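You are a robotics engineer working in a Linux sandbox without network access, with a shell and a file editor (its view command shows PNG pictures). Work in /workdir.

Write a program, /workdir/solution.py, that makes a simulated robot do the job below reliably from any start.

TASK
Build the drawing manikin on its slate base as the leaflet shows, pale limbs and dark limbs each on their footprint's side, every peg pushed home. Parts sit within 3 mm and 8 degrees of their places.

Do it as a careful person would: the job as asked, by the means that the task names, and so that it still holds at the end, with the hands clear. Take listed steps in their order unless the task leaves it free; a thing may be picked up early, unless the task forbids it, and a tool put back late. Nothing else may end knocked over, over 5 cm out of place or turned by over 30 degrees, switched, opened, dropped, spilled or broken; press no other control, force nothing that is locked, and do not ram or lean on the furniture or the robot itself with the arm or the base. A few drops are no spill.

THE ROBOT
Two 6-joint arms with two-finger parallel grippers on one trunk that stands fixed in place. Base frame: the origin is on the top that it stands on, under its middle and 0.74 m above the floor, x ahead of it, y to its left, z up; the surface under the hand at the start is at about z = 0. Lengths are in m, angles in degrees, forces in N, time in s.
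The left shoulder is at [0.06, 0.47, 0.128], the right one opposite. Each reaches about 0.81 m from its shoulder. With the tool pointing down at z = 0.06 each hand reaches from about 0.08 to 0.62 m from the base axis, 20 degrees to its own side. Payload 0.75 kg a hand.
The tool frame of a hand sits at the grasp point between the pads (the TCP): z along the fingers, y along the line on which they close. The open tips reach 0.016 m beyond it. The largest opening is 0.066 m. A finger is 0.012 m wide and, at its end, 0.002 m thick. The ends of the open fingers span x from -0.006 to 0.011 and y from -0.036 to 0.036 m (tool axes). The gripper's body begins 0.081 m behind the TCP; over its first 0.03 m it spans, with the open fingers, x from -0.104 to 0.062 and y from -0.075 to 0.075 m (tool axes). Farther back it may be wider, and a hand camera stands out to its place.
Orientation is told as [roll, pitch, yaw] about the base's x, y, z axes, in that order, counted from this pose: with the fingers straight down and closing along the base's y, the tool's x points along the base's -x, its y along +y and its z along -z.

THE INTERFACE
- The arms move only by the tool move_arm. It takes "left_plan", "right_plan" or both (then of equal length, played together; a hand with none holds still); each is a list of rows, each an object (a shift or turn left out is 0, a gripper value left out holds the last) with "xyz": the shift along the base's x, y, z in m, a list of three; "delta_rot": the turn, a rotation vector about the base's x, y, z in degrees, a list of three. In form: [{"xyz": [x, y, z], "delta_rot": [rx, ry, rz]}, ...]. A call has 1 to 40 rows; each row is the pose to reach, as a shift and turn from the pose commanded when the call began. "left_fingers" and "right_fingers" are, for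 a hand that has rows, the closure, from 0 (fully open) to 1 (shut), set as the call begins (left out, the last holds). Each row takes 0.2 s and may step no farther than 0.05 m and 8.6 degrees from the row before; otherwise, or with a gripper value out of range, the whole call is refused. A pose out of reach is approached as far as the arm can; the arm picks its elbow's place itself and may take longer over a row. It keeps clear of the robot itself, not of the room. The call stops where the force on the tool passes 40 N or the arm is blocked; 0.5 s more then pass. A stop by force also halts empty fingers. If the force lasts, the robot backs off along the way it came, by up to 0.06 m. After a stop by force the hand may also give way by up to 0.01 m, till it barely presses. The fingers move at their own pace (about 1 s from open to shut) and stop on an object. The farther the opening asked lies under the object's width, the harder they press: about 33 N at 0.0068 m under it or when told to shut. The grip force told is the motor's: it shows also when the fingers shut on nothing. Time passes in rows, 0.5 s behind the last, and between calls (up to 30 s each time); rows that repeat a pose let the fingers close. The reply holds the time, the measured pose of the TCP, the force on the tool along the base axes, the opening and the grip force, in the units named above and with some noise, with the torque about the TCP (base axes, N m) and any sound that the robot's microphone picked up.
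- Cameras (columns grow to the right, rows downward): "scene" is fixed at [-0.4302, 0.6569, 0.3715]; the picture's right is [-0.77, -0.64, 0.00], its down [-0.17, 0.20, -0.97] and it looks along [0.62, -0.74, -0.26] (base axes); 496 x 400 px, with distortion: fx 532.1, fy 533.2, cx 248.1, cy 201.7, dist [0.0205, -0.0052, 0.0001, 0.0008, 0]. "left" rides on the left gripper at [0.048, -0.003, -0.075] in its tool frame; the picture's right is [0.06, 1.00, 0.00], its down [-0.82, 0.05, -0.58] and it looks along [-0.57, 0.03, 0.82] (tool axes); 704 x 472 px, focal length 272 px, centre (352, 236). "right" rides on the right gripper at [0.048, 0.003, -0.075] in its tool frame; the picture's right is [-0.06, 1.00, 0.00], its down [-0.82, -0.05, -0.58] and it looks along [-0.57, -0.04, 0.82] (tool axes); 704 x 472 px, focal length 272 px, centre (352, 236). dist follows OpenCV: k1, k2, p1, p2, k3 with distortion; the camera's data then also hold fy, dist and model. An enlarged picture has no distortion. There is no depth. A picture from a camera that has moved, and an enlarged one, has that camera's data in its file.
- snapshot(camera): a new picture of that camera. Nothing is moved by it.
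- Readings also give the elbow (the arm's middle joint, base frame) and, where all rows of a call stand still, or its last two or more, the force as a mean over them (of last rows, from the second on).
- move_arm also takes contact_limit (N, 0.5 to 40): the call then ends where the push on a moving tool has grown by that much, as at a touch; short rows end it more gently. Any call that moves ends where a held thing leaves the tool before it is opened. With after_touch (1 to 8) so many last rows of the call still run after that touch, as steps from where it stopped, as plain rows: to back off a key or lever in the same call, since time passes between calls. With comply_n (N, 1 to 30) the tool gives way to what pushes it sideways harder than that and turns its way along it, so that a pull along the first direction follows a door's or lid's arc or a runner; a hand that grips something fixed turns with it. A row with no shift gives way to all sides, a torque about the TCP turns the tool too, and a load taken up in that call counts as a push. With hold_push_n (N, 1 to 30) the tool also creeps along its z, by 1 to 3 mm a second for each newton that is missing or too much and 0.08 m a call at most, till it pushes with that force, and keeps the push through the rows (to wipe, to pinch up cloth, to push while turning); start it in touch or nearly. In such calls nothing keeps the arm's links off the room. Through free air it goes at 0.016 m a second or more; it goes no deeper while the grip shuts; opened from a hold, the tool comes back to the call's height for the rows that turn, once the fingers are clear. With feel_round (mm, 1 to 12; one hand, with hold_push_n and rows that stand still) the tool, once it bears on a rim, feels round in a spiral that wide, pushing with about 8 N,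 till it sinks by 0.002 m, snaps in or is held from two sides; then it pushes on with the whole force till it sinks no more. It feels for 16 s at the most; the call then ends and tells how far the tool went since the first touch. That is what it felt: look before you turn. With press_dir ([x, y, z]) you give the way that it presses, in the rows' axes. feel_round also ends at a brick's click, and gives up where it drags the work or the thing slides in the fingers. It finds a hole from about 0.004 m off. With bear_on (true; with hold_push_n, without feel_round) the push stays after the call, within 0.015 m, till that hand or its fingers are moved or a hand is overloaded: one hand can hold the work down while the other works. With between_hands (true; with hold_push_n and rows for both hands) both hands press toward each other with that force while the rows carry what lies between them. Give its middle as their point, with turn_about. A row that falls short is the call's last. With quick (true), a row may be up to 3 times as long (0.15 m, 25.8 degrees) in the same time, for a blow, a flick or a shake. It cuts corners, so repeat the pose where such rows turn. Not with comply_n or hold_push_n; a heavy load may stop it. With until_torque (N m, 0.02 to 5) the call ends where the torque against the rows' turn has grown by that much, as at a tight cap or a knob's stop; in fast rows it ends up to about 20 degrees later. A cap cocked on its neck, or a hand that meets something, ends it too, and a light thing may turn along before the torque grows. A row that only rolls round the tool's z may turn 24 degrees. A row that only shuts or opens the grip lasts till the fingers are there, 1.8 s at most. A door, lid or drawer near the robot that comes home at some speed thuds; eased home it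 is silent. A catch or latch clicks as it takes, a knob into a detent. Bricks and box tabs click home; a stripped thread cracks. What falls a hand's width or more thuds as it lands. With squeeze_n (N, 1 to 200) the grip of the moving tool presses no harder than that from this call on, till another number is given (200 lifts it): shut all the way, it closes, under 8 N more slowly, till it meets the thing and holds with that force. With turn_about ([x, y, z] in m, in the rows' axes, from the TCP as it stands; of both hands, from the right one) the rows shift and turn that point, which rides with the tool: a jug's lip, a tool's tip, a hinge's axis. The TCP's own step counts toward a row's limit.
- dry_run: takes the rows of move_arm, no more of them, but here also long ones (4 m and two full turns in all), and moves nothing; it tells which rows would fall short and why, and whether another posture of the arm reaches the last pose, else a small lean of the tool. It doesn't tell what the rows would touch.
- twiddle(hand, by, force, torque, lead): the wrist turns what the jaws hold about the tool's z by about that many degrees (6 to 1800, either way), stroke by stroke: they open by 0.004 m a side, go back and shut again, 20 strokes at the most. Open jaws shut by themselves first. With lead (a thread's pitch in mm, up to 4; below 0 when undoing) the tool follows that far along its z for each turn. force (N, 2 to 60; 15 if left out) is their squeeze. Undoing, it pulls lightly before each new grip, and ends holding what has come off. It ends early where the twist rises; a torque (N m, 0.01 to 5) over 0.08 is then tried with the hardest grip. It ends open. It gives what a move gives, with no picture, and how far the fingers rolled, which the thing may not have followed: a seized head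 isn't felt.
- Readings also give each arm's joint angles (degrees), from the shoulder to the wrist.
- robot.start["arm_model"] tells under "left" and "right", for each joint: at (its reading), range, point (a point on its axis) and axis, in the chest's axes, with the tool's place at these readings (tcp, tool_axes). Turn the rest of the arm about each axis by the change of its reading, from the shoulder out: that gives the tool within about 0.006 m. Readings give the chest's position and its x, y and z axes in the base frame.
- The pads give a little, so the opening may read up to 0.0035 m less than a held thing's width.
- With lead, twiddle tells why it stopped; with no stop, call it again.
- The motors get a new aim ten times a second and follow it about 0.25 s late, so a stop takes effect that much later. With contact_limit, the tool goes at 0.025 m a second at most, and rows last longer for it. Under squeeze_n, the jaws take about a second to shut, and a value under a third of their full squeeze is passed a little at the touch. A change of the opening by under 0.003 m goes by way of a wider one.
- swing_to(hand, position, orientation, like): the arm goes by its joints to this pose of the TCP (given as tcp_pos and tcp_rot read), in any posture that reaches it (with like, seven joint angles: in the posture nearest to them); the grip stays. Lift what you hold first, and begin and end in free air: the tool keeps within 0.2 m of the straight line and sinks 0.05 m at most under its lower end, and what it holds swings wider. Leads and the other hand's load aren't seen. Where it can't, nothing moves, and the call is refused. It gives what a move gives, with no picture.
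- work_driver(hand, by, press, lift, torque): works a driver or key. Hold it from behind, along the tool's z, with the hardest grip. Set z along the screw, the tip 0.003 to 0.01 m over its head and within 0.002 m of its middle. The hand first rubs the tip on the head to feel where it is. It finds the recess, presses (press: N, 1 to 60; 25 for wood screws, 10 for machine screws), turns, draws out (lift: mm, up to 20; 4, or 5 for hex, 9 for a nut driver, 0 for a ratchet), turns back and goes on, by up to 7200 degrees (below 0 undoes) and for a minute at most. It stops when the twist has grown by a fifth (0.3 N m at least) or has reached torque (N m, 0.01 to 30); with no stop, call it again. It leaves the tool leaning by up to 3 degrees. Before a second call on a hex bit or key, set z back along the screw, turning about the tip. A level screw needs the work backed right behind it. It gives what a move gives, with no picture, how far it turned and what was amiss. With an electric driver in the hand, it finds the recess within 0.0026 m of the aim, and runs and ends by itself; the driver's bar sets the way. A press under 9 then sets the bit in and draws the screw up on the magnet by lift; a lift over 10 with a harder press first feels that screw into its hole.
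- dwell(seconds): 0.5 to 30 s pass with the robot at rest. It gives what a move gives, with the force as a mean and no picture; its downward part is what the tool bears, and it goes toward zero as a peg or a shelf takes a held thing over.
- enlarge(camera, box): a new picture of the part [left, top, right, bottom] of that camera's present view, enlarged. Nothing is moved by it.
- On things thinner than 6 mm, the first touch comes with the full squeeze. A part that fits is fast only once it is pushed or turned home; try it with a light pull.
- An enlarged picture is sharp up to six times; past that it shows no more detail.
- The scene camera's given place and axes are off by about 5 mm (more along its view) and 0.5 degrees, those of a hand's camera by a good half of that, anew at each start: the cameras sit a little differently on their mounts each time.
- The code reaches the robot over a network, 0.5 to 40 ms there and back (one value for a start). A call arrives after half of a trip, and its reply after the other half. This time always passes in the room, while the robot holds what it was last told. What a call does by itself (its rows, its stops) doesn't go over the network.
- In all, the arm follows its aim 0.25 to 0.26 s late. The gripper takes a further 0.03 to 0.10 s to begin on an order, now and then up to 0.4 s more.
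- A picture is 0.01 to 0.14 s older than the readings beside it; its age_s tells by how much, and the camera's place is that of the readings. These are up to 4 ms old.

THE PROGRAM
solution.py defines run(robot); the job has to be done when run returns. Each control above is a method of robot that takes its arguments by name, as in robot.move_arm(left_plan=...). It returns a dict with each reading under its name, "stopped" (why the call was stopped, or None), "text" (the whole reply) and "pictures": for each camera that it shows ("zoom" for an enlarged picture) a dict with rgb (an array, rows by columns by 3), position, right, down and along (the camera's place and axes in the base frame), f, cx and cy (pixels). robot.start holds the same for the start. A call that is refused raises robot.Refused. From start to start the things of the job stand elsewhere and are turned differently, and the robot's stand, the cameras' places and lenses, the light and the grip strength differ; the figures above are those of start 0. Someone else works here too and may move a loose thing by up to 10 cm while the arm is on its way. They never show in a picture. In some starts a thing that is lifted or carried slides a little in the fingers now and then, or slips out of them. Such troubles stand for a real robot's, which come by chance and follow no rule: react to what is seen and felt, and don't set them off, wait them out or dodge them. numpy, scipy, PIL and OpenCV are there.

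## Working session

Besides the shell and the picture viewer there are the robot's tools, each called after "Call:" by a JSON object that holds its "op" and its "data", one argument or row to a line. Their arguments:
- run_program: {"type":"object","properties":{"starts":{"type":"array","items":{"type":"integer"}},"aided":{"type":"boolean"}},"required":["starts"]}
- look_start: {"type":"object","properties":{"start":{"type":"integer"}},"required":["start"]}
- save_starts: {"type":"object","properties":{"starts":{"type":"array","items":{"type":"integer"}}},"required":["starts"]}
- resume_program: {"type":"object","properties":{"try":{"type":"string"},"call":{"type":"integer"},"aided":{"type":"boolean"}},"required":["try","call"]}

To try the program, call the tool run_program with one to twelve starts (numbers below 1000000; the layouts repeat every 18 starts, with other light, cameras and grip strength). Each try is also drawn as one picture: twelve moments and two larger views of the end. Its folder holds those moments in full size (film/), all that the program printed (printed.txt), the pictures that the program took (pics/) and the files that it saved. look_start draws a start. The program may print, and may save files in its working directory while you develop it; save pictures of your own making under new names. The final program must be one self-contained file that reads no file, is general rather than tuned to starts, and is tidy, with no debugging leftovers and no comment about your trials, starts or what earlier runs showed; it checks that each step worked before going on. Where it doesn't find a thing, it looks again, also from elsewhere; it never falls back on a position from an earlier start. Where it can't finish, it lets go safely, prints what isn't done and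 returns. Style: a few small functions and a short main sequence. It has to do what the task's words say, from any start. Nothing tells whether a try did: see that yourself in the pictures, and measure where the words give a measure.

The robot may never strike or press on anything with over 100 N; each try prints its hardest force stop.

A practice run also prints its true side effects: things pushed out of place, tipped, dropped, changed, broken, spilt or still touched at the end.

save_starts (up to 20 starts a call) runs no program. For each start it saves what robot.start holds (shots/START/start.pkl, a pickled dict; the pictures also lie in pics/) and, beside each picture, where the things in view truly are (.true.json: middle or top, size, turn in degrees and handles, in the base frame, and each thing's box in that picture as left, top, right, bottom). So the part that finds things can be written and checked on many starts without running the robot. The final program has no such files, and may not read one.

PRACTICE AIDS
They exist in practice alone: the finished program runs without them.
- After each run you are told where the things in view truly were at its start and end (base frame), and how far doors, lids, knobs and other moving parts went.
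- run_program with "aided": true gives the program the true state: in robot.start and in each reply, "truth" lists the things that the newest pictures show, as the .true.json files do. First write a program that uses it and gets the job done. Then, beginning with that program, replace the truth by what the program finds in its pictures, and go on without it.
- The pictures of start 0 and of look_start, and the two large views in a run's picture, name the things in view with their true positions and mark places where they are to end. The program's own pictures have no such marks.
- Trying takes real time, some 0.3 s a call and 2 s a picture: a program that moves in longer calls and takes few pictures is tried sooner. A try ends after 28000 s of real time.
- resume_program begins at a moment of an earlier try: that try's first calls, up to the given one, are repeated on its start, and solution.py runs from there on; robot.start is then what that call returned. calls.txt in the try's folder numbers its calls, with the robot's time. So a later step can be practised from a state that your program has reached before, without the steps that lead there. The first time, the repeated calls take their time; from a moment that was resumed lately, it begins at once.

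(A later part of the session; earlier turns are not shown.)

```bash
cd /workdir && ls && wc -l src/*.py
```

```text
bak
dev
mk.sh
mont.py
pics
rs.sh
runs
shots
solution.py
src
start0
  132 src/10_geometry.py
   91 src/20_shapes.py
   80 src/25_kit.py
  232 src/30_vision.py
  159 src/35_finding.py
  156 src/40_arm.py
   94 src/50_calibration.py
  246 src/60_planning.py
  184 src/70_bench.py
  375 src/80_job.py
 1749 total
```

```bash
cd /workdir && cat src/10_geometry.py src/20_shapes.py src/25_kit.py
```

```text
"""Builds the drawing manikin on its slate base, part by part, guided by the hand cameras."""
import re
from functools import cached_property
from itertools import product

import cv2
import numpy as np
from scipy.interpolate import CubicSpline
from scipy.ndimage import gaussian_filter1d, maximum_filter1d
from scipy.optimize import least_squares
from scipy.spatial import ConvexHull
from scipy.spatial.transform import Rotation

MM = 0.001
DEG = np.pi / 180
MM_DEG = np.repeat([MM, DEG], 3)
SIDES = {"left": 1.0, "right": -1.0}


class Trouble(Exception):
    """A step did not work out."""


# ---------------------------------------------------------------- geometry

def pose(rotation=np.eye(3), position=(0, 0, 0)):
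    frame = np.eye(4)
    frame[:3, :3], frame[:3, 3] = rotation, position
    return frame


def shift(x=0.0, y=0.0, z=0.0):
    return pose(position=(x, y, z))


def turn(x=0.0, y=0.0, z=0.0):
    return pose(cv2.Rodrigues(np.array([x, y, z], float))[0])


def nudge(six):
    """A small motion from three shifts and a rotation vector."""
    return pose(turn(*six[3:])[:3, :3], six[:3])


def inverse(frame):
    return pose(frame[:3, :3].T, -frame[:3, :3].T @ frame[:3, 3])


def apply(frame, points):
    return np.asarray(points) @ frame[:3, :3].T + frame[:3, 3]


def change(start, end):
    """Shift and rotation vector that lead from one pose to another."""
    rotation = Rotation.from_matrix(end[:3, :3] @ start[:3, :3].T)
    return np.r_[end[:3, 3] - start[:3, 3], rotation.as_rotvec()]


def changed(start, six):
    return pose(turn(*six[3:])[:3, :3] @ start[:3, :3], start[:3, 3] + six[:3])


def distance(one, other):
    return np.linalg.norm(one[:3, 3] - other[:3, 3])


def yaw_of(frame):
    return np.arctan2(frame[1, 0], frame[0, 0])


def lean_of(frame):
    return np.arccos(np.clip(frame[2, 2], -1, 1))


def levelled(frame, height):
    return shift(*frame[:2, 3], height) @ turn(z=yaw_of(frame))


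def tool_pose(position, heading, tilt):
    """The fingers lean by tilt from straight down toward the heading; the camera is below."""
    return shift(*position) @ turn(z=heading) @ turn(y=np.pi - tilt)


# ---------------------------------------------------------------- arm kinematics

UPPER_ARM = np.array([0.05955, 0.0, 0.3])
FOREARM, WRIST_TO_TCP = 0.3, 0.1998
JOINT_RANGE = np.radians([[-170, -100, 20, -170, 12, -170], [170, 67, 172, 170, 122, 170]])


def shoulder(side):
    return np.array([0.06, 0.47 * SIDES[side], 0.128])


def elbow(side, q):
    """The frame at the elbow; its x runs along the forearm."""
    upper = shift(*shoulder(side)) @ turn(z=q[0]) @ turn(y=q[1]) @ shift(*UPPER_ARM)
    return upper @ turn(y=q[2] - np.pi / 2)


def forward(side, q):
    wrist = elbow(side, q) @ shift(FOREARM) @ turn(x=q[3]) @ turn(y=q[4])
    return wrist @ turn(x=q[5]) @ shift(WRIST_TO_TCP) @ turn(y=np.pi / 2)


def wrist_radius(q):
    """How far the wrist stands out from the axis of the arm's waist."""
    return UPPER_ARM @ [np.cos(q[1]), 0, np.sin(q[1])] + FOREARM * np.sin(q[1] + q[2])


def jacobian(side, q, held=np.eye(4)):
    """How a frame that rides on the tool shifts and turns with each joint."""
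    here = forward(side, q) @ held
    return np.stack([change(here, forward(side, q + d) @ held) for d in 1e-4 * np.eye(6)], 1) / 1e-4


def joints_for(side, tool):
    """Joint angles, elbow up, for a pose of the tool; the elbow is straight if it is too far."""
    x, y, z = tool[:3, 3] - WRIST_TO_TCP * tool[:3, 2] - shoulder(side)
    reach, upper = np.linalg.norm([x, y, z]), np.linalg.norm(UPPER_ARM)
    crank = np.arctan2(UPPER_ARM[0], UPPER_ARM[2])
    cosines = [(upper**2 + reach**2 - FOREARM**2) / (2 * upper * reach),
               (upper**2 + FOREARM**2 - reach**2) / (2 * upper * FOREARM)]
    at_shoulder, at_elbow = np.arccos(np.clip(cosines, -1, 1))
    waist = np.arctan2(y, x)
    lift = np.arctan2(np.hypot(x, y), z) - at_shoulder - crank
    bend = np.pi - at_elbow + crank
    m = (turn(z=waist) @ turn(y=lift + bend - np.pi / 2)).T @ tool @ turn(y=-np.pi / 2)
    return np.array([waist, lift, bend, np.arctan2(m[1, 0], -m[2, 0]),
                     np.arccos(np.clip(m[0, 0], -1, 1)), np.arctan2(m[0, 1], m[0, 2])])


# ---------------------------------------------------------------- shapes of the kit
# A shape is a list of convex pieces, each a cloud of points. Measures are given in mm.
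# A part's origin is the mouth of its socket, with z up and x toward the dark side.

_ANGLES = np.linspace(0, 2 * np.pi, 48, endpoint=False)
ROUND = np.stack([np.cos(_ANGLES), np.sin(_ANGLES)], 1)
SQUARE = np.array([[1.0, 1.0], [-1.0, 1.0], [-1.0, -1.0], [1.0, -1.0]])


def loft(z, rx, ry=None, x=0, y=0, section=ROUND, smooth=False):
    """Rings of the given half widths and centres, stacked along z."""
    rings = np.stack(np.broadcast_arrays(z, rx, rx if ry is None else ry, x, y), 1).astype(float)
    if smooth:
        count = len(rings)
        rings = CubicSpline(np.arange(count), rings)(np.linspace(0, count - 1, 3 * count - 2))
    xy = rings[:, None, 1:3] * section + rings[:, None, 3:5]
    return np.dstack([xy, np.repeat(rings[:, :1], len(section), 1)]).reshape(-1, 3) * MM


def barrel(*args, **kwargs):
    return loft(*args, **kwargs, smooth=True)


def ball(z, radius, bottom, top, x=0):
    """A ball that is cut off flat below and above."""
    ends = np.arcsin(np.clip(np.array([bottom - z, top - z]) / radius, -1, 1))
    latitude = np.linspace(*ends, 15)
    return loft(z + radius * np.sin(latitude), radius * np.cos(latitude), x=x)


def slab(half_x, half_y, bottom, top, rounding):
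    corners = loft([bottom + rounding, top - rounding], half_x - rounding, half_y - rounding,
                   section=SQUARE)
    bead = ball(0, rounding, -rounding, rounding)[::2]
    outward = np.sign(corners - corners.mean(0))
    return np.vstack([c + bead[(bead * o > -1e-9).all(1)] for c, o in zip(corners, outward)])


def peg(z, x=0, length=10.5, section=ROUND):
    return loft([z, z + length - 1.3, z + length], [3, 3, 1.68], x=x, section=section)


_SHIN = barrel([0, 11.9, 25.8, 39.6, 52.4, 58.6, 62.1],
               [6.67, 7.66, 9.57, 11.05, 10.64, 9.47, 7.69]).reshape(-1, len(ROUND), 3)
SHAPES = {
    "foot": [barrel([0, 2.9, 7.2, 10.6, 15], [9.5, 10, 9.9, 8.95, 7.3],
                    [22.4, 23.25, 20.8, 14.65, 6.9], y=[-10.2, -9.9, -8.2, -3, 0.4]),
             ball(20.1, 8.45, 13.2, 26), peg(26)],
    "shin": [np.vstack(_SHIN[:4]), np.vstack(_SHIN[3:6]), np.vstack(_SHIN[5:]),
             ball(67.55, 9.2, 60, 74), peg(74)],
    "thigh": [barrel([0, 10, 25.1, 41.8, 55.3, 60.7, 64.1],
                     [8.33, 10.34, 12.41, 13.74, 13.07, 11.72, 9.63]),
              ball(70.3, 10.92, 61.5, 78), peg(78)],
    "pelvis": [barrel([0, 6.85, 16, 24.1, 30.2], [28, 29.84, 28.65, 24.07, 17.2],
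                      [14.4, 17.2, 17.7, 15.75, 12.5]),
               ball(39.2, 15.43, 26.8, 50), peg(50, section=SQUARE)],
    "chest": [barrel([0, 14, 30.1, 45, 53, 59.1, 62.7],
                     [15.94, 22.04, 27.31, 28.37, 27.22, 18.45, 6.07],
                     [12.24, 15.58, 18.88, 18.31, 16.41, 12, 6.05]),
              slab(53, 7, 32, 40, 3.1), peg(62),
              peg(40, 43, 15.3, SQUARE), peg(40, -43, 15.3, SQUARE)],
    "neck": [barrel([0, 4.7, 12.2, 18], [7.61, 9.13, 8.71, 6.95]), peg(18)],
    "head": [barrel([0, 8.1, 17.7, 28.6, 36.65, 42.2, 44.3],
                    [7.13, 11.92, 14.87, 16.01, 13.51, 8.21, 0.5])],
    "upper arm": [ball(9, 12, 0, 21),
                  barrel([9, 16.3, 25.7, 37.2, 46.9], [7.2, 8.64, 8.93, 7.98, 6.17],
                         y=9)[:, [2, 0, 1]],
                  ball(9, 9.47, 0, 15.5, x=54), peg(15.5, 54)],
    "forearm": [barrel([0, 8.35, 18.7, 32.1, 46], [7, 8.67, 8.7, 7.23, 5.74]),
                ball(50.8, 7.45, 44.8, 56), peg(56)],
    "hand": [barrel([0, 8.3, 17.6, 28.2, 34.7, 38.1], [6.05, 9.67, 10.92, 10.03, 6.81, 2.94],
                    [6.07, 6.62, 5.93, 4.31, 3.13, 1.89]),
             barrel([9, 16.1, 23], [3.24, 2.63, 2.03], x=[6.24, 12.07, 13.59])],
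}
BASE_PIECES = [(slab(64.8, 54.9, 0, 22.1, 3.2), "slate"),
               (loft([22.2], 12.6, 26.25, x=-17, y=-10), "print"),
               (loft([22.2], 12.6, 26.25, x=17, y=-10), "print"),
               (peg(22, -17, 8.1, SQUARE), "pale"), (peg(22, 17, 8.1, SQUARE), "dark")]
MAT_TOP = 9 * MM

# One finger in the tool's frame, with y counted from half the opening.
FINGER_BLADE = MM * np.array([[8.84, 0, 16.44], [-0.98, -0.1, 16.18], [8.62, 1.59, 17.09],
                              [-22.17, 5.83, -41.46], [19.08, 25.22, -35.99], [19.4, 7.9, -36]])
FINGER_KNUCKLE = loft([7, 38], 9, 15, x=14, y=-50)[:, [0, 2, 1]]


def finger_pieces(width, pieces=(FINGER_BLADE, FINGER_KNUCKLE)):
    return [((piece + [0, width / 2, 0]) * [1, side, 1], "finger")
            for piece in pieces for side in (1, -1)]


# ---------------------------------------------------------------- the parts and their places

# The leaflet's order: each kind with the place of its socket on the dark side (x, z in mm).
LEAFLET = [("foot", 17, 22), ("shin", 17, 48), ("thigh", 17, 122), ("pelvis", 0, 200),
           ("chest", 0, 250), ("neck", 0, 312), ("head", 0, 330), ("upper arm", 43, 290),
           ("forearm", 97, 305.5), ("hand", 97, 361.5)]
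# These kinds slide home and keep some play (three shifts in mm, three turns); the others snap.
PLAY = {"pelvis": (0.3, 0.3, 0.2, 0.3, 0.4, 0.8), "upper arm": (0.15, 0.15, 0.2, 0.5, 0.7, 1.5),
        "forearm": (0.15, 0.15, 0.2, 0.5, 0.5, 0.01), "hand": (0.15, 0.15, 0.2, 0.7, 0.7, 8)}
OUTBOARD_KINDS = ("forearm", "hand")
ROUND_KINDS = ("shin", "thigh", "neck", "head", "forearm")


class Part:
    """One part: its shape, its place on the base, and where it was last seen lying loose."""

    def __init__(self, kind, tone, place):
        self.kind, self.tone, self.place = kind, tone, place
        self.name = f"{tone} {kind}" if place[0, 3] else kind
        self.pieces = [(cloud, tone) for cloud in SHAPES[kind]]
        self.coarse = [cloud if len(cloud) < 50 else cloud[::3] for cloud in SHAPES[kind]]
        self.cloud = np.vstack(self.coarse)
        volumes = [ConvexHull(cloud).volume for cloud in self.coarse]
        self.volume = sum(volumes)
        self.middle = np.average([cloud.mean(0) for cloud in self.coarse], 0, volumes)
        self.round = kind in ROUND_KINDS
        self.peg_length = {"foot": 8, "upper arm": 15.3}.get(kind, 10.5) * MM
        self.carrier = None  # the part on whose peg it goes
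        self.pose = self.first_pose = None  # while it is loose
        self.taken_at = []  # the tool's poses in all tries to pick it up
        self.mounted = self.snapped = self.home = False

    def note(self, frame):
        """Notes where it is; of the poses that look alike, always the same one."""
        self.pose = max((frame @ twist for twist in self.alike()), key=lambda f: f[0, 0] - f[1, 0])
        if self.first_pose is None and lean_of(frame) < 8 * DEG:
            self.first_pose = self.pose

    def rests_on(self, other):
        return self is other or (self.carrier is not None and self.carrier.rests_on(other))

    def alike(self, step=15 * DEG):
        """The turns about its axis after which it looks the same."""
        if not self.round:
            step = np.pi if self.kind in ("pelvis", "chest") else 2 * np.pi
        return [turn(z=angle) for angle in np.arange(0, 2 * np.pi - 1e-6, step)]

    def apart(self, one, other):
        """How far its points lie from each other in two poses, at most."""
        points = self.cloud[::7] * ([0, 0, 1] if self.round else 1)
        return min(np.linalg.norm(apply(one @ twist, points) - apply(other, points), axis=1).max()
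                   for twist in self.alike(2 * np.pi))

    def lying(self):
        """The ways in which it can lie on a level surface at height zero."""
        faces = ConvexHull(self.cloud).equations
        down, depth = faces[:, :3], -faces @ np.r_[self.middle, 1]
        ways, known = [], [np.array([0, 0, -1.0])]
        for i in np.argsort(depth):
            steady = depth[i] <= min(2.2 * depth.min(), depth[down @ down[i] > 0.9].min())
            if steady and (np.array(known) @ down[i]).max() < 0.9:
                known += [apply(twist, down[i]) for twist in self.alike()]
                tipped = Rotation.align_vectors([0, 0, -1], down[i])[0].as_matrix()
                ways.append(pose(tipped, (0, 0, -faces[i, 3])))
        return ways


def kit():
    parts = []
    for kind, x, z in LEAFLET:
        for tone, side in (("pale", -1), ("dark", 1)) if x else (("pale", 0),):
            # Elbows point outward and thumbs inward.
            about = np.pi * ((kind, tone) in (("upper arm", "pale"), ("hand", "dark")))
            parts.append(Part(kind, tone, shift(side * x * MM, 0, z * MM) @ turn(z=about)))
    for number, part in enumerate(parts[2:], 2):
        part.carrier = min(parts[:number], key=lambda other: np.linalg.norm(
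            apply(other.place, other.cloud) - part.place[:3, 3], axis=1).min())
    return parts
```

```bash
cd /workdir && cat src/30_vision.py src/35_finding.py
```

```text
# ---------------------------------------------------------------- seeing
# A body is a pair: its pieces, each with its tone, and its pose in the camera's frame.

LAYER = {"slate": 0, "print": 1, "pale": 2, "dark": 2, "finger": 3}
TONES = list(LAYER)
SWELL = 0.5  # pixels by which all of a body's outline may be off, outward or inward


class View:
    """A picture from a hand: its lens, the camera's pose and the bodies that ride with it."""

    def __init__(self, picture, camera=None, riders=(), white=None):
        self.image = cv2.GaussianBlur(np.asarray(picture["rgb"], np.float32), (0, 0), 0.6)
        self.size = np.array(self.image.shape[1::-1])
        self.focal = picture["f"]
        self.centre = np.array([picture["cx"], picture["cy"]]) - 0.5
        self.camera, self.riders, self.white = camera, list(riders), white

    @cached_property
    def wood(self):
        return wood_map(self)

    def pixels(self, points):
        return points[..., :2] / points[..., 2:] * self.focal + self.centre

    def direction(self, pixel):
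        ray = self.camera[:3, :3] @ np.append((pixel - self.centre) / self.focal, 1.0)
        return ray / np.linalg.norm(ray)

    def on_level(self, pixel, height):
        """The point at this height that shows in the pixel."""
        ray = self.direction(pixel)
        return self.camera[:3, 3] + ray * (height - self.camera[2, 3]) / ray[2]

    def bodies(self, things):
        """Things of the room, each its pieces and pose, as bodies; the riders come last."""
        room = inverse(self.camera)
        return [(pieces, room @ frame) for pieces, frame in things] + self.riders

    def covered(self, things):
        """Where the fingers or the wood of these things show, with some margin."""
        tones = paint(self, silhouettes(self, self.bodies(things)))[..., 1]
        return cv2.dilate(tones, np.ones((5, 5))) > TONES.index("slate") + 1


def silhouettes(view, bodies):
    """The convex outlines of all pieces in view, from the back to the front."""
    found = []
    for number, (pieces, frame) in enumerate(bodies):
        for cloud, tone in pieces:
            points = apply(frame, cloud)
            points = points[points[:, 2] > 8 * MM]
            pixels = view.pixels(points)
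            if len(points) > 2 and (pixels.max(0) > 0).all() and (pixels.min(0) < view.size).all():
                hull = cv2.convexHull(pixels.astype(np.float32), returnPoints=False)[:, 0]
                order = (LAYER[tone], -np.linalg.norm(points.mean(0)))
                found.append((order, number, TONES.index(tone), points[hull]))
    return [item[1:] for item in sorted(found, key=lambda item: item[0])]


def paint(view, hulls):
    """For each pixel the body and the tone that lie in front, counted from one."""
    labels = np.zeros((*view.size[::-1], 2), np.uint8)
    for number, tone, corners in hulls:
        polygon = np.round(view.pixels(corners) * 16).astype(np.int32)
        cv2.fillConvexPoly(labels, polygon, (number + 1, tone + 1), shift=4)
    return labels


def walk_round(view, corners, gap):
    """Evenly spaced points on a convex outline, with their outward normals in the picture."""
    after = np.roll(corners, -1, 0)
    sides = view.pixels(after) - view.pixels(corners)
    lengths = np.hypot(*sides.T) + 1e-9
    way = np.r_[0, np.cumsum(lengths)]
    gap = min(gap, way[-1] / 16)
    stops = np.arange(gap / 2, way[-1], gap)
    i = np.searchsorted(way, stops) - 1
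    share = ((stops - way[i]) / lengths[i])[:, None]
    share = share * corners[i, 2:] / (share * corners[i, 2:] + (1 - share) * after[i, 2:])
    normals = sides[i, ::-1] * [1, -1] / lengths[i, None]
    return corners[i] + share * (after[i] - corners[i]), normals


class Outline:
    """The points at which the bodies ought to show an edge in a view."""

    def __init__(self, view, bodies):
        hulls = silhouettes(view, bodies)
        labels = paint(view, hulls)
        rows = [np.zeros((0, 8))]
        for number, tone, corners in hulls:
            points, normals = walk_round(view, corners, 12 if TONES[tone] == "slate" else 5)
            pixels = view.pixels(points)
            framed = ((pixels > 5) & (pixels < view.size - 6)).all(1)
            points, normals, pixels = points[framed], normals[framed], pixels[framed]
            inner, near, far = (labels[tuple(np.round(pixels + d * normals).astype(int).T[::-1])]
                                for d in (-1, 2, 4))
            clear = (inner == (number + 1, tone + 1)).all(1)
            for blocker in (tone + 1, TONES.index("finger") + 1):
                clear &= (near[:, 1] != blocker) & (far[:, 1] != blocker)
            weight = edge_trust(apply(inverse(bodies[number][1]), points), TONES[tone]) * clear
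            tags = np.tile([number, tone], (len(points), 1))
            rows.append(np.c_[points, normals, weight, tags][weight > 0])
        rows = np.vstack(rows)
        self.view, self.points, self.normals = view, rows[:, :3], rows[:, 3:5]
        self.weight, self.body, self.tone = rows[:, 5], *rows[:, 6:].T.astype(int)

    def edges(self, reach):
        """Offsets along each normal, in half pixels, and how clear an edge lies at each."""
        offsets = np.arange(-reach - 4, reach + 4.1, 0.5)
        normals = self.normals[:, None, None]
        grid = (self.view.pixels(self.points)[:, None, None] + offsets[:, None, None] * normals
                + np.arange(-2, 3)[:, None] * normals[..., ::-1] * [-1, 1])
        colours = cv2.remap(self.view.image, grid.reshape(len(grid), -1, 2).astype(np.float32),
                            None, cv2.INTER_LINEAR, borderMode=cv2.BORDER_REPLICATE)
        colours = colours.reshape(*grid.shape[:3], 3).mean(2)
        slope = np.linalg.norm(gaussian_filter1d(colours, 1.6, axis=1, order=1), axis=2)
        before, here, after = slope[:, 7:-9], slope[:, 8:-8], slope[:, 9:-7]
        peak = (here > before) & (here >= maximum_filter1d(slope, 7, axis=1)[:, 8:-8])
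        fine = 0.25 * (before - after) / np.minimum(before - 2 * here + after, -1e-6)
        logs = np.log(gaussian_filter1d(colours, 1.2, axis=1) + 10)
        inside, step = logs[:, 4:-12], logs[:, 4:-12] - logs[:, 12:-4]
        contrast = step.mean(2) ** 2 + 27 * step.var(2)
        woody = np.clip((inside[..., 0] - inside[..., 2] - 0.05) / 0.2, 0.1, 1)
        # Dark wood is glossy: its rim looks grey, but still darker than a light ground.
        shaded = (self.tone[:, None] == TONES.index("dark")) & (step.mean(2) < 0)
        woody[shaded] = np.maximum(woody[shaded], 0.75)
        woody[np.isin(self.tone, [TONES.index("slate"), TONES.index("finger")])] = 1
        return offsets[8:-8] + fine * peak, peak * woody * contrast / (contrast + 0.04)

    def match(self, blur):
        """For each point the offset of the likeliest edge and the belief in it."""
        if not len(self.points):
            return np.zeros(0), np.zeros(0)
        offsets, clarity = self.edges(int(3 * blur + 1))
        belief = clarity * np.exp(-0.5 * (offsets / blur) ** 2)
        best = np.arange(len(belief)), belief.argmax(1)
        return offsets[best], belief[best]

    def levers(self):
        """How far each point moves along its normal as its body shifts and turns."""
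        depth = self.points[:, 2:]
        along = -(self.normals * self.points[:, :2]).sum(1, keepdims=True) / depth
        push = np.hstack([self.normals, along]) * self.view.focal / depth
        return np.hstack([push, np.cross(self.points, push)])


def edge_trust(local, tone):
    """Rims that may lie in their own shadow count little; of a finger only the blade counts."""
    x, _, z = local.T
    if tone == "finger":
        return 1.0 * ((z > -18 * MM) | ((x < 0.33 * z - 6 * MM) & (z > -38 * MM)))
    return np.where(z < 1.5 * MM, 0.2, 1.0) * (0.5 if tone == "slate" else 1.0)


def motions(scene, guess, spread):
    """For each view, how its bodies shift and turn with one spread of each unknown."""
    def frames(values):
        return [np.array([frame for _, frame in bodies]) for _, bodies in scene(values)]

    undo = [np.linalg.inv(stack) for stack in frames(guess)]
    tried = [frames(guess + 1e-3 * step) for step in np.diag(spread)]
    result = []
    for i, back in enumerate(undo):
        d = np.array([trial[i] for trial in tried]) @ back
        six = np.concatenate([d[..., :3, 3], d[..., [2, 0, 1], [1, 2, 0]]], axis=2) / 1e-3
        result.append(six.transpose(1, 2, 0))
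    return result


def best_draw(outlines, slopes, start, reach):
    """The step, in spreads, that lays the most outline points on edges within reach."""
    clarity = np.vstack([o.edges(reach)[1] * o.weight[:, None] for o in outlines if len(o.points)])
    few = slice(None, None, len(clarity) // 300 + 1)
    clarity, slopes = np.pad(clarity[few], ((0, 0), (1, 1))), np.vstack(slopes)[few]
    rows, random = np.arange(len(slopes)), np.random.default_rng(0)
    steps = np.zeros((1, len(start)))
    scatter = np.eye(len(start))
    for blur in reach / 8 * 0.6 ** np.arange(4):
        drawn = random.normal(size=(3000, len(start))) @ scatter.T
        steps = np.vstack([steps, steps[random.integers(len(steps), size=3000)] + drawn])
        field = gaussian_filter1d(maximum_filter1d(clarity, int(3 * blur) | 1, axis=1), 1.5 * blur)
        field[:, [0, -1]] = 0
        columns = np.clip(np.round(2 * (steps @ slopes.T + reach)) + 1, 0, 4 * reach + 2)
        score = field[rows, columns.astype(int)].mean(1) - 0.003 * ((start + steps) ** 2).sum(1)
        steps = steps[np.argsort(-score)[:25]]
        stiffness = slopes.T @ slopes / len(slopes) / (0.6 * blur) ** 2 + 2 * np.eye(len(start))
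        scatter = np.linalg.cholesky(np.linalg.inv(stiffness))
    return steps[0]


def fit(scene, spread, guess=None, reach=0, blurs=(4, 2.5, 1.5, 1, 1)):
    """The unknowns that lay the outlines of a scene on the edges in its pictures.

    scene(unknowns) lists (view, bodies); the unknowns are expected within their spread of zero.
    With a reach (pixels) the outlines are first sought that far from where they are guessed.
    """
    spread = np.asarray(spread, float)
    guess = np.zeros(len(spread)) if guess is None else np.array(guess, float)
    for blur in (None,) * bool(reach) + tuple(blurs):
        outlines = [Outline(view, bodies) for view, bodies in scene(guess)]
        if not any(len(o.points) for o in outlines):
            break
        slopes = [np.einsum("ij,ijk->ik", o.levers(), motion[o.body])
                  for o, motion in zip(outlines, motions(scene, guess, spread))]
        if blur is None:
            guess += spread * best_draw(outlines, slopes, guess / spread, reach)
            continue
        stiffness, pull = np.eye(len(spread)), -guess / spread
        for outline, slope in zip(outlines, slopes):
            offset, belief = outline.match(blur)
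            weight = belief * outline.weight / blur**2
            # Blur and gloss make a body look a little fatter or thinner; that is not its distance.
            member = outline.body[:, None] == np.unique(outline.body)
            swell = (weight * slope.T) @ member / (weight @ member + 1 / SWELL**2)
            weighted = weight * (slope.T - swell @ member.T)
            stiffness, pull = stiffness + weighted @ slope, pull + weighted @ offset
        guess += spread * np.linalg.solve(stiffness, pull)
    return guess


def support(sights, numbers):
    """The share of these bodies' outlines that lies on edges, over a list of (view, bodies)."""
    found = total = 0.0
    for view, bodies in sights:
        outline = Outline(view, bodies)
        weight = outline.weight * np.isin(outline.body, numbers)
        found, total = found + weight @ outline.match(1.2)[1], total + weight.sum()
    return found / (total + 3)


# ---------------------------------------------------------------- finding things by their wood

def white_of(view):
    """The colour of the table top, which fills most of a view from above."""
    logs = np.log(view.image + 6).reshape(-1, 3)
    logs = logs[view.image.reshape(-1, 3).max(1) < 248]
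    return np.median(logs[logs.mean(1) > np.percentile(logs.mean(1), 75)], 0)


def wood_map(view):
    """For each pixel 0, or 1 if it has the colour of pale wood, or 2 if that of dark wood."""
    red, green, blue = np.moveaxis(np.log(view.image + 6) - view.white, 2, 0)
    warmth = red - blue
    sure = (warmth > 0.14) & (red - green > 0.25 * warmth)
    sure &= (green - blue > 0.3 * (red - green) - 0.12) & (view.image[..., 0] > 12)
    sure = cv2.morphologyEx(sure.astype(np.uint8), cv2.MORPH_OPEN, np.ones((3, 3)))
    # Glossy rims mirror what the wood stands on, so they need only be warmer than that.
    rim = int(view.focal / 110) * 2 + 1
    ground = cv2.erode(cv2.blur(warmth, (5, 5)), np.ones((3 * rim, 3 * rim)))
    wood = sure | (cv2.dilate(sure, np.ones((rim, rim))) & (warmth > ground + 0.2))
    darkness = cv2.blur(sure * (red - green - 0.53 * warmth), (rim, rim))
    return wood * np.where(darkness > 0, 2, 1)


class Blob:
    """A connected patch of wood colour."""

    def __init__(self, view, contour, tones):
        self.view = view
        self.corner, size = np.reshape(cv2.boundingRect(contour), (2, 2))
        self.mask = cv2.fillPoly(np.zeros(size[::-1], np.uint8), [contour - self.corner], 1) > 0
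        pixels = np.argwhere(self.mask)[:, ::-1] + self.corner
        self.area, self.centre = len(pixels), pixels.mean(0)
        counts = np.bincount(tones[pixels[:, 1], pixels[:, 0]], minlength=3)
        self.tone = "dark" if counts[2] > counts[1] else "pale"


def blobs_in(view, known=()):
    """The patches of wood in a view, leaving out the known things."""
    tones = view.wood * ~view.covered(known)
    contours = cv2.findContours((tones > 0).astype(np.uint8), cv2.RETR_EXTERNAL,
                                cv2.CHAIN_APPROX_SIMPLE)[0]
    blobs = [Blob(view, contour, tones) for contour in contours if cv2.contourArea(contour) > 40]
    return [blob for blob in blobs if view.direction(blob.centre)[2] < -0.4]


def guess_base(view):
    """Poses of the base at which a pale and a dark patch would be its two footprints."""
    blobs, poses = blobs_in(view), []
    for pale, dark in ((a, b) for a in blobs for b in blobs if (a.tone, b.tone) == ("pale", "dark")):
        a, b = (view.on_level(blob.centre, 22 * MM) for blob in (pale, dark))
        if 22 * MM < np.linalg.norm(b - a) < 52 * MM and 0.55 < pale.area / dark.area < 1.8:
            yaw = np.arctan2(*(b - a)[1::-1])
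            poses.append(shift(*(a + b)[:2] / 2) @ turn(z=yaw) @ shift(y=10 * MM))
    return poses


def fit_thing(views, pieces, frame, spread, reach, known=(), pivot=None):
    """The pose near frame that suits the views best, and the share of the outline found there.

    The spread holds three shifts in mm and three turns in degrees, in the pivot's frame.
    The farther the camera has come since a view, the less sure is its place in that view.
    """
    if pivot is None:
        pivot = shift(*apply(frame, np.vstack([cloud for cloud, _ in pieces]).mean(0)))
    unsure = [0.2 * MM + 1.5 * MM * np.linalg.norm(change(view.camera, views[-1].camera)[3:])
              for view in views[:-1]]

    def moved(values):
        return pivot @ nudge(values[:6]) @ inverse(pivot) @ frame

    def scene(values):
        return [(view, view.bodies([(pieces, shift(*slip) @ moved(values)), *known]))
                for view, slip in zip(views, np.r_[values[6:], 0, 0, 0].reshape(-1, 3))]

    values = fit(scene, np.r_[spread * MM_DEG, np.repeat(unsure, 3)], reach=reach)
    return moved(values), support(scene(values), [0])


def see_base(view):
    """The pose of the bare base, or None."""
    fits = [fit_thing([view], BASE_PIECES, guess, (12, 12, 15, 4, 4, 4), 20)
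            for guess in guess_base(view)]
    frame, share = max(fits, key=lambda item: item[1], default=(None, 0))
    return frame if share > 0.55 else None


def overlap(blob, part, frame):
    """Slides a part at its height onto a patch: how well it covers the patch, and its pose."""
    view = blob.view
    frame = frame.copy()
    middle = apply(frame, part.middle)
    frame[:3, 3] += view.on_level(blob.centre, middle[2]) - middle
    seen = inverse(view.camera) @ frame
    hulls = [cv2.convexHull(view.pixels(apply(seen, cloud)).astype(np.float32))[:, 0]
             for cloud in part.coarse]
    origin = np.floor(np.vstack(hulls).min(0))
    shape = np.zeros((np.vstack(hulls).max(0) - origin + 2).astype(int)[::-1], np.uint8)
    for hull in hulls:
        cv2.fillConvexPoly(shape, ((hull - origin) * 16).astype(np.int32), 1, shift=4)
    pixels = np.argwhere(shape)[:, ::-1]
    centre = pixels.mean(0)
    x, y = np.round(pixels - centre + blob.centre - blob.corner).astype(int).T
    inside = (x >= 0) & (y >= 0) & (x < blob.mask.shape[1]) & (y < blob.mask.shape[0])
    common = blob.mask[y[inside], x[inside]].sum()
    frame[:3, 3] += view.on_level(blob.centre, middle[2]) - view.on_level(centre + origin, middle[2])
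    return common / (blob.area + len(pixels) - common), frame


def guess_part(blobs, part, rests):
    """For each patch that the part might be, how well it fits at best, and in which pose."""
    guesses = []
    for blob in (blob for blob in blobs if blob.tone == part.tone):
        for rest in rests:
            spins = np.arange(0, 360, 360 if part.round and rest[2, 2] > 0.99 else 15) * DEG
            tried = [overlap(blob, part, turn(z=spin) @ rest) for spin in spins[::3]]
            if max(score for score, _ in tried) > 0.4:
                tried = [overlap(blob, part, turn(z=spin) @ rest) for spin in spins]
                scores = np.array([score for score, _ in tried])
                best = scores >= np.maximum(0.55, maximum_filter1d(scores, 9, mode="wrap"))
                guesses += [tried[i] for i in np.flatnonzero(best)]
    return [frame for _, frame in sorted(guesses, key=lambda item: -item[0])]


def agreement(views, part, frame, known):
    """How well a part's silhouettes agree with the patches of wood that they lie on, 0 to 1."""
    shares, weights = [0], [20]
    for view in views:
        free = ~view.covered(known)
        shows = paint(view, silhouettes(view, view.bodies([(part.pieces, frame)])))[..., 0] == 1
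        shows &= free
        patches = cv2.connectedComponents(((view.wood > 0) & free).astype(np.uint8))[1]
        touched = np.isin(patches, np.unique(patches[shows])) & (patches > 0)
        same = shows & (view.wood == (1 if part.tone == "pale" else 2))
        shares.append(same.sum() / max((shows | touched).sum(), 1))
        weights.append(shows.sum())
    return np.average(shares, weights=weights)


def see_part(views, blobs, part, rests, spread, known):
    """The best pose of a part over several views, and how well the pictures bear it out."""
    tried, best = [], (None, 0)
    for guess in guess_part(blobs, part, rests):
        if len(tried) < 4 * len(rests) and all(part.apart(guess, t) > 10 * MM for t in tried):
            tried.append(guess)
            frame, share = fit_thing(views, part.pieces, guess, spread, 14)
            share = np.sqrt(share * agreement(views, part, frame, known))
            best = max(best, (frame, share), key=lambda item: item[1])
    return best


def see_fallen(views, part, known):
    """The same for a part that may stand or lie, on a mat or beside it."""
    blobs = [blob for view in views for blob in blobs_in(view, known)]
    found = [see_part(views, blobs, part, [shift(z=MAT_TOP / 2) @ rest], (4, 4, 6, tip, tip, 8), known)
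             for rest, tip in [(np.eye(4), 0.3)] + [(rest, 7) for rest in part.lying()]]
    return max(found, key=lambda item: item[1])
```

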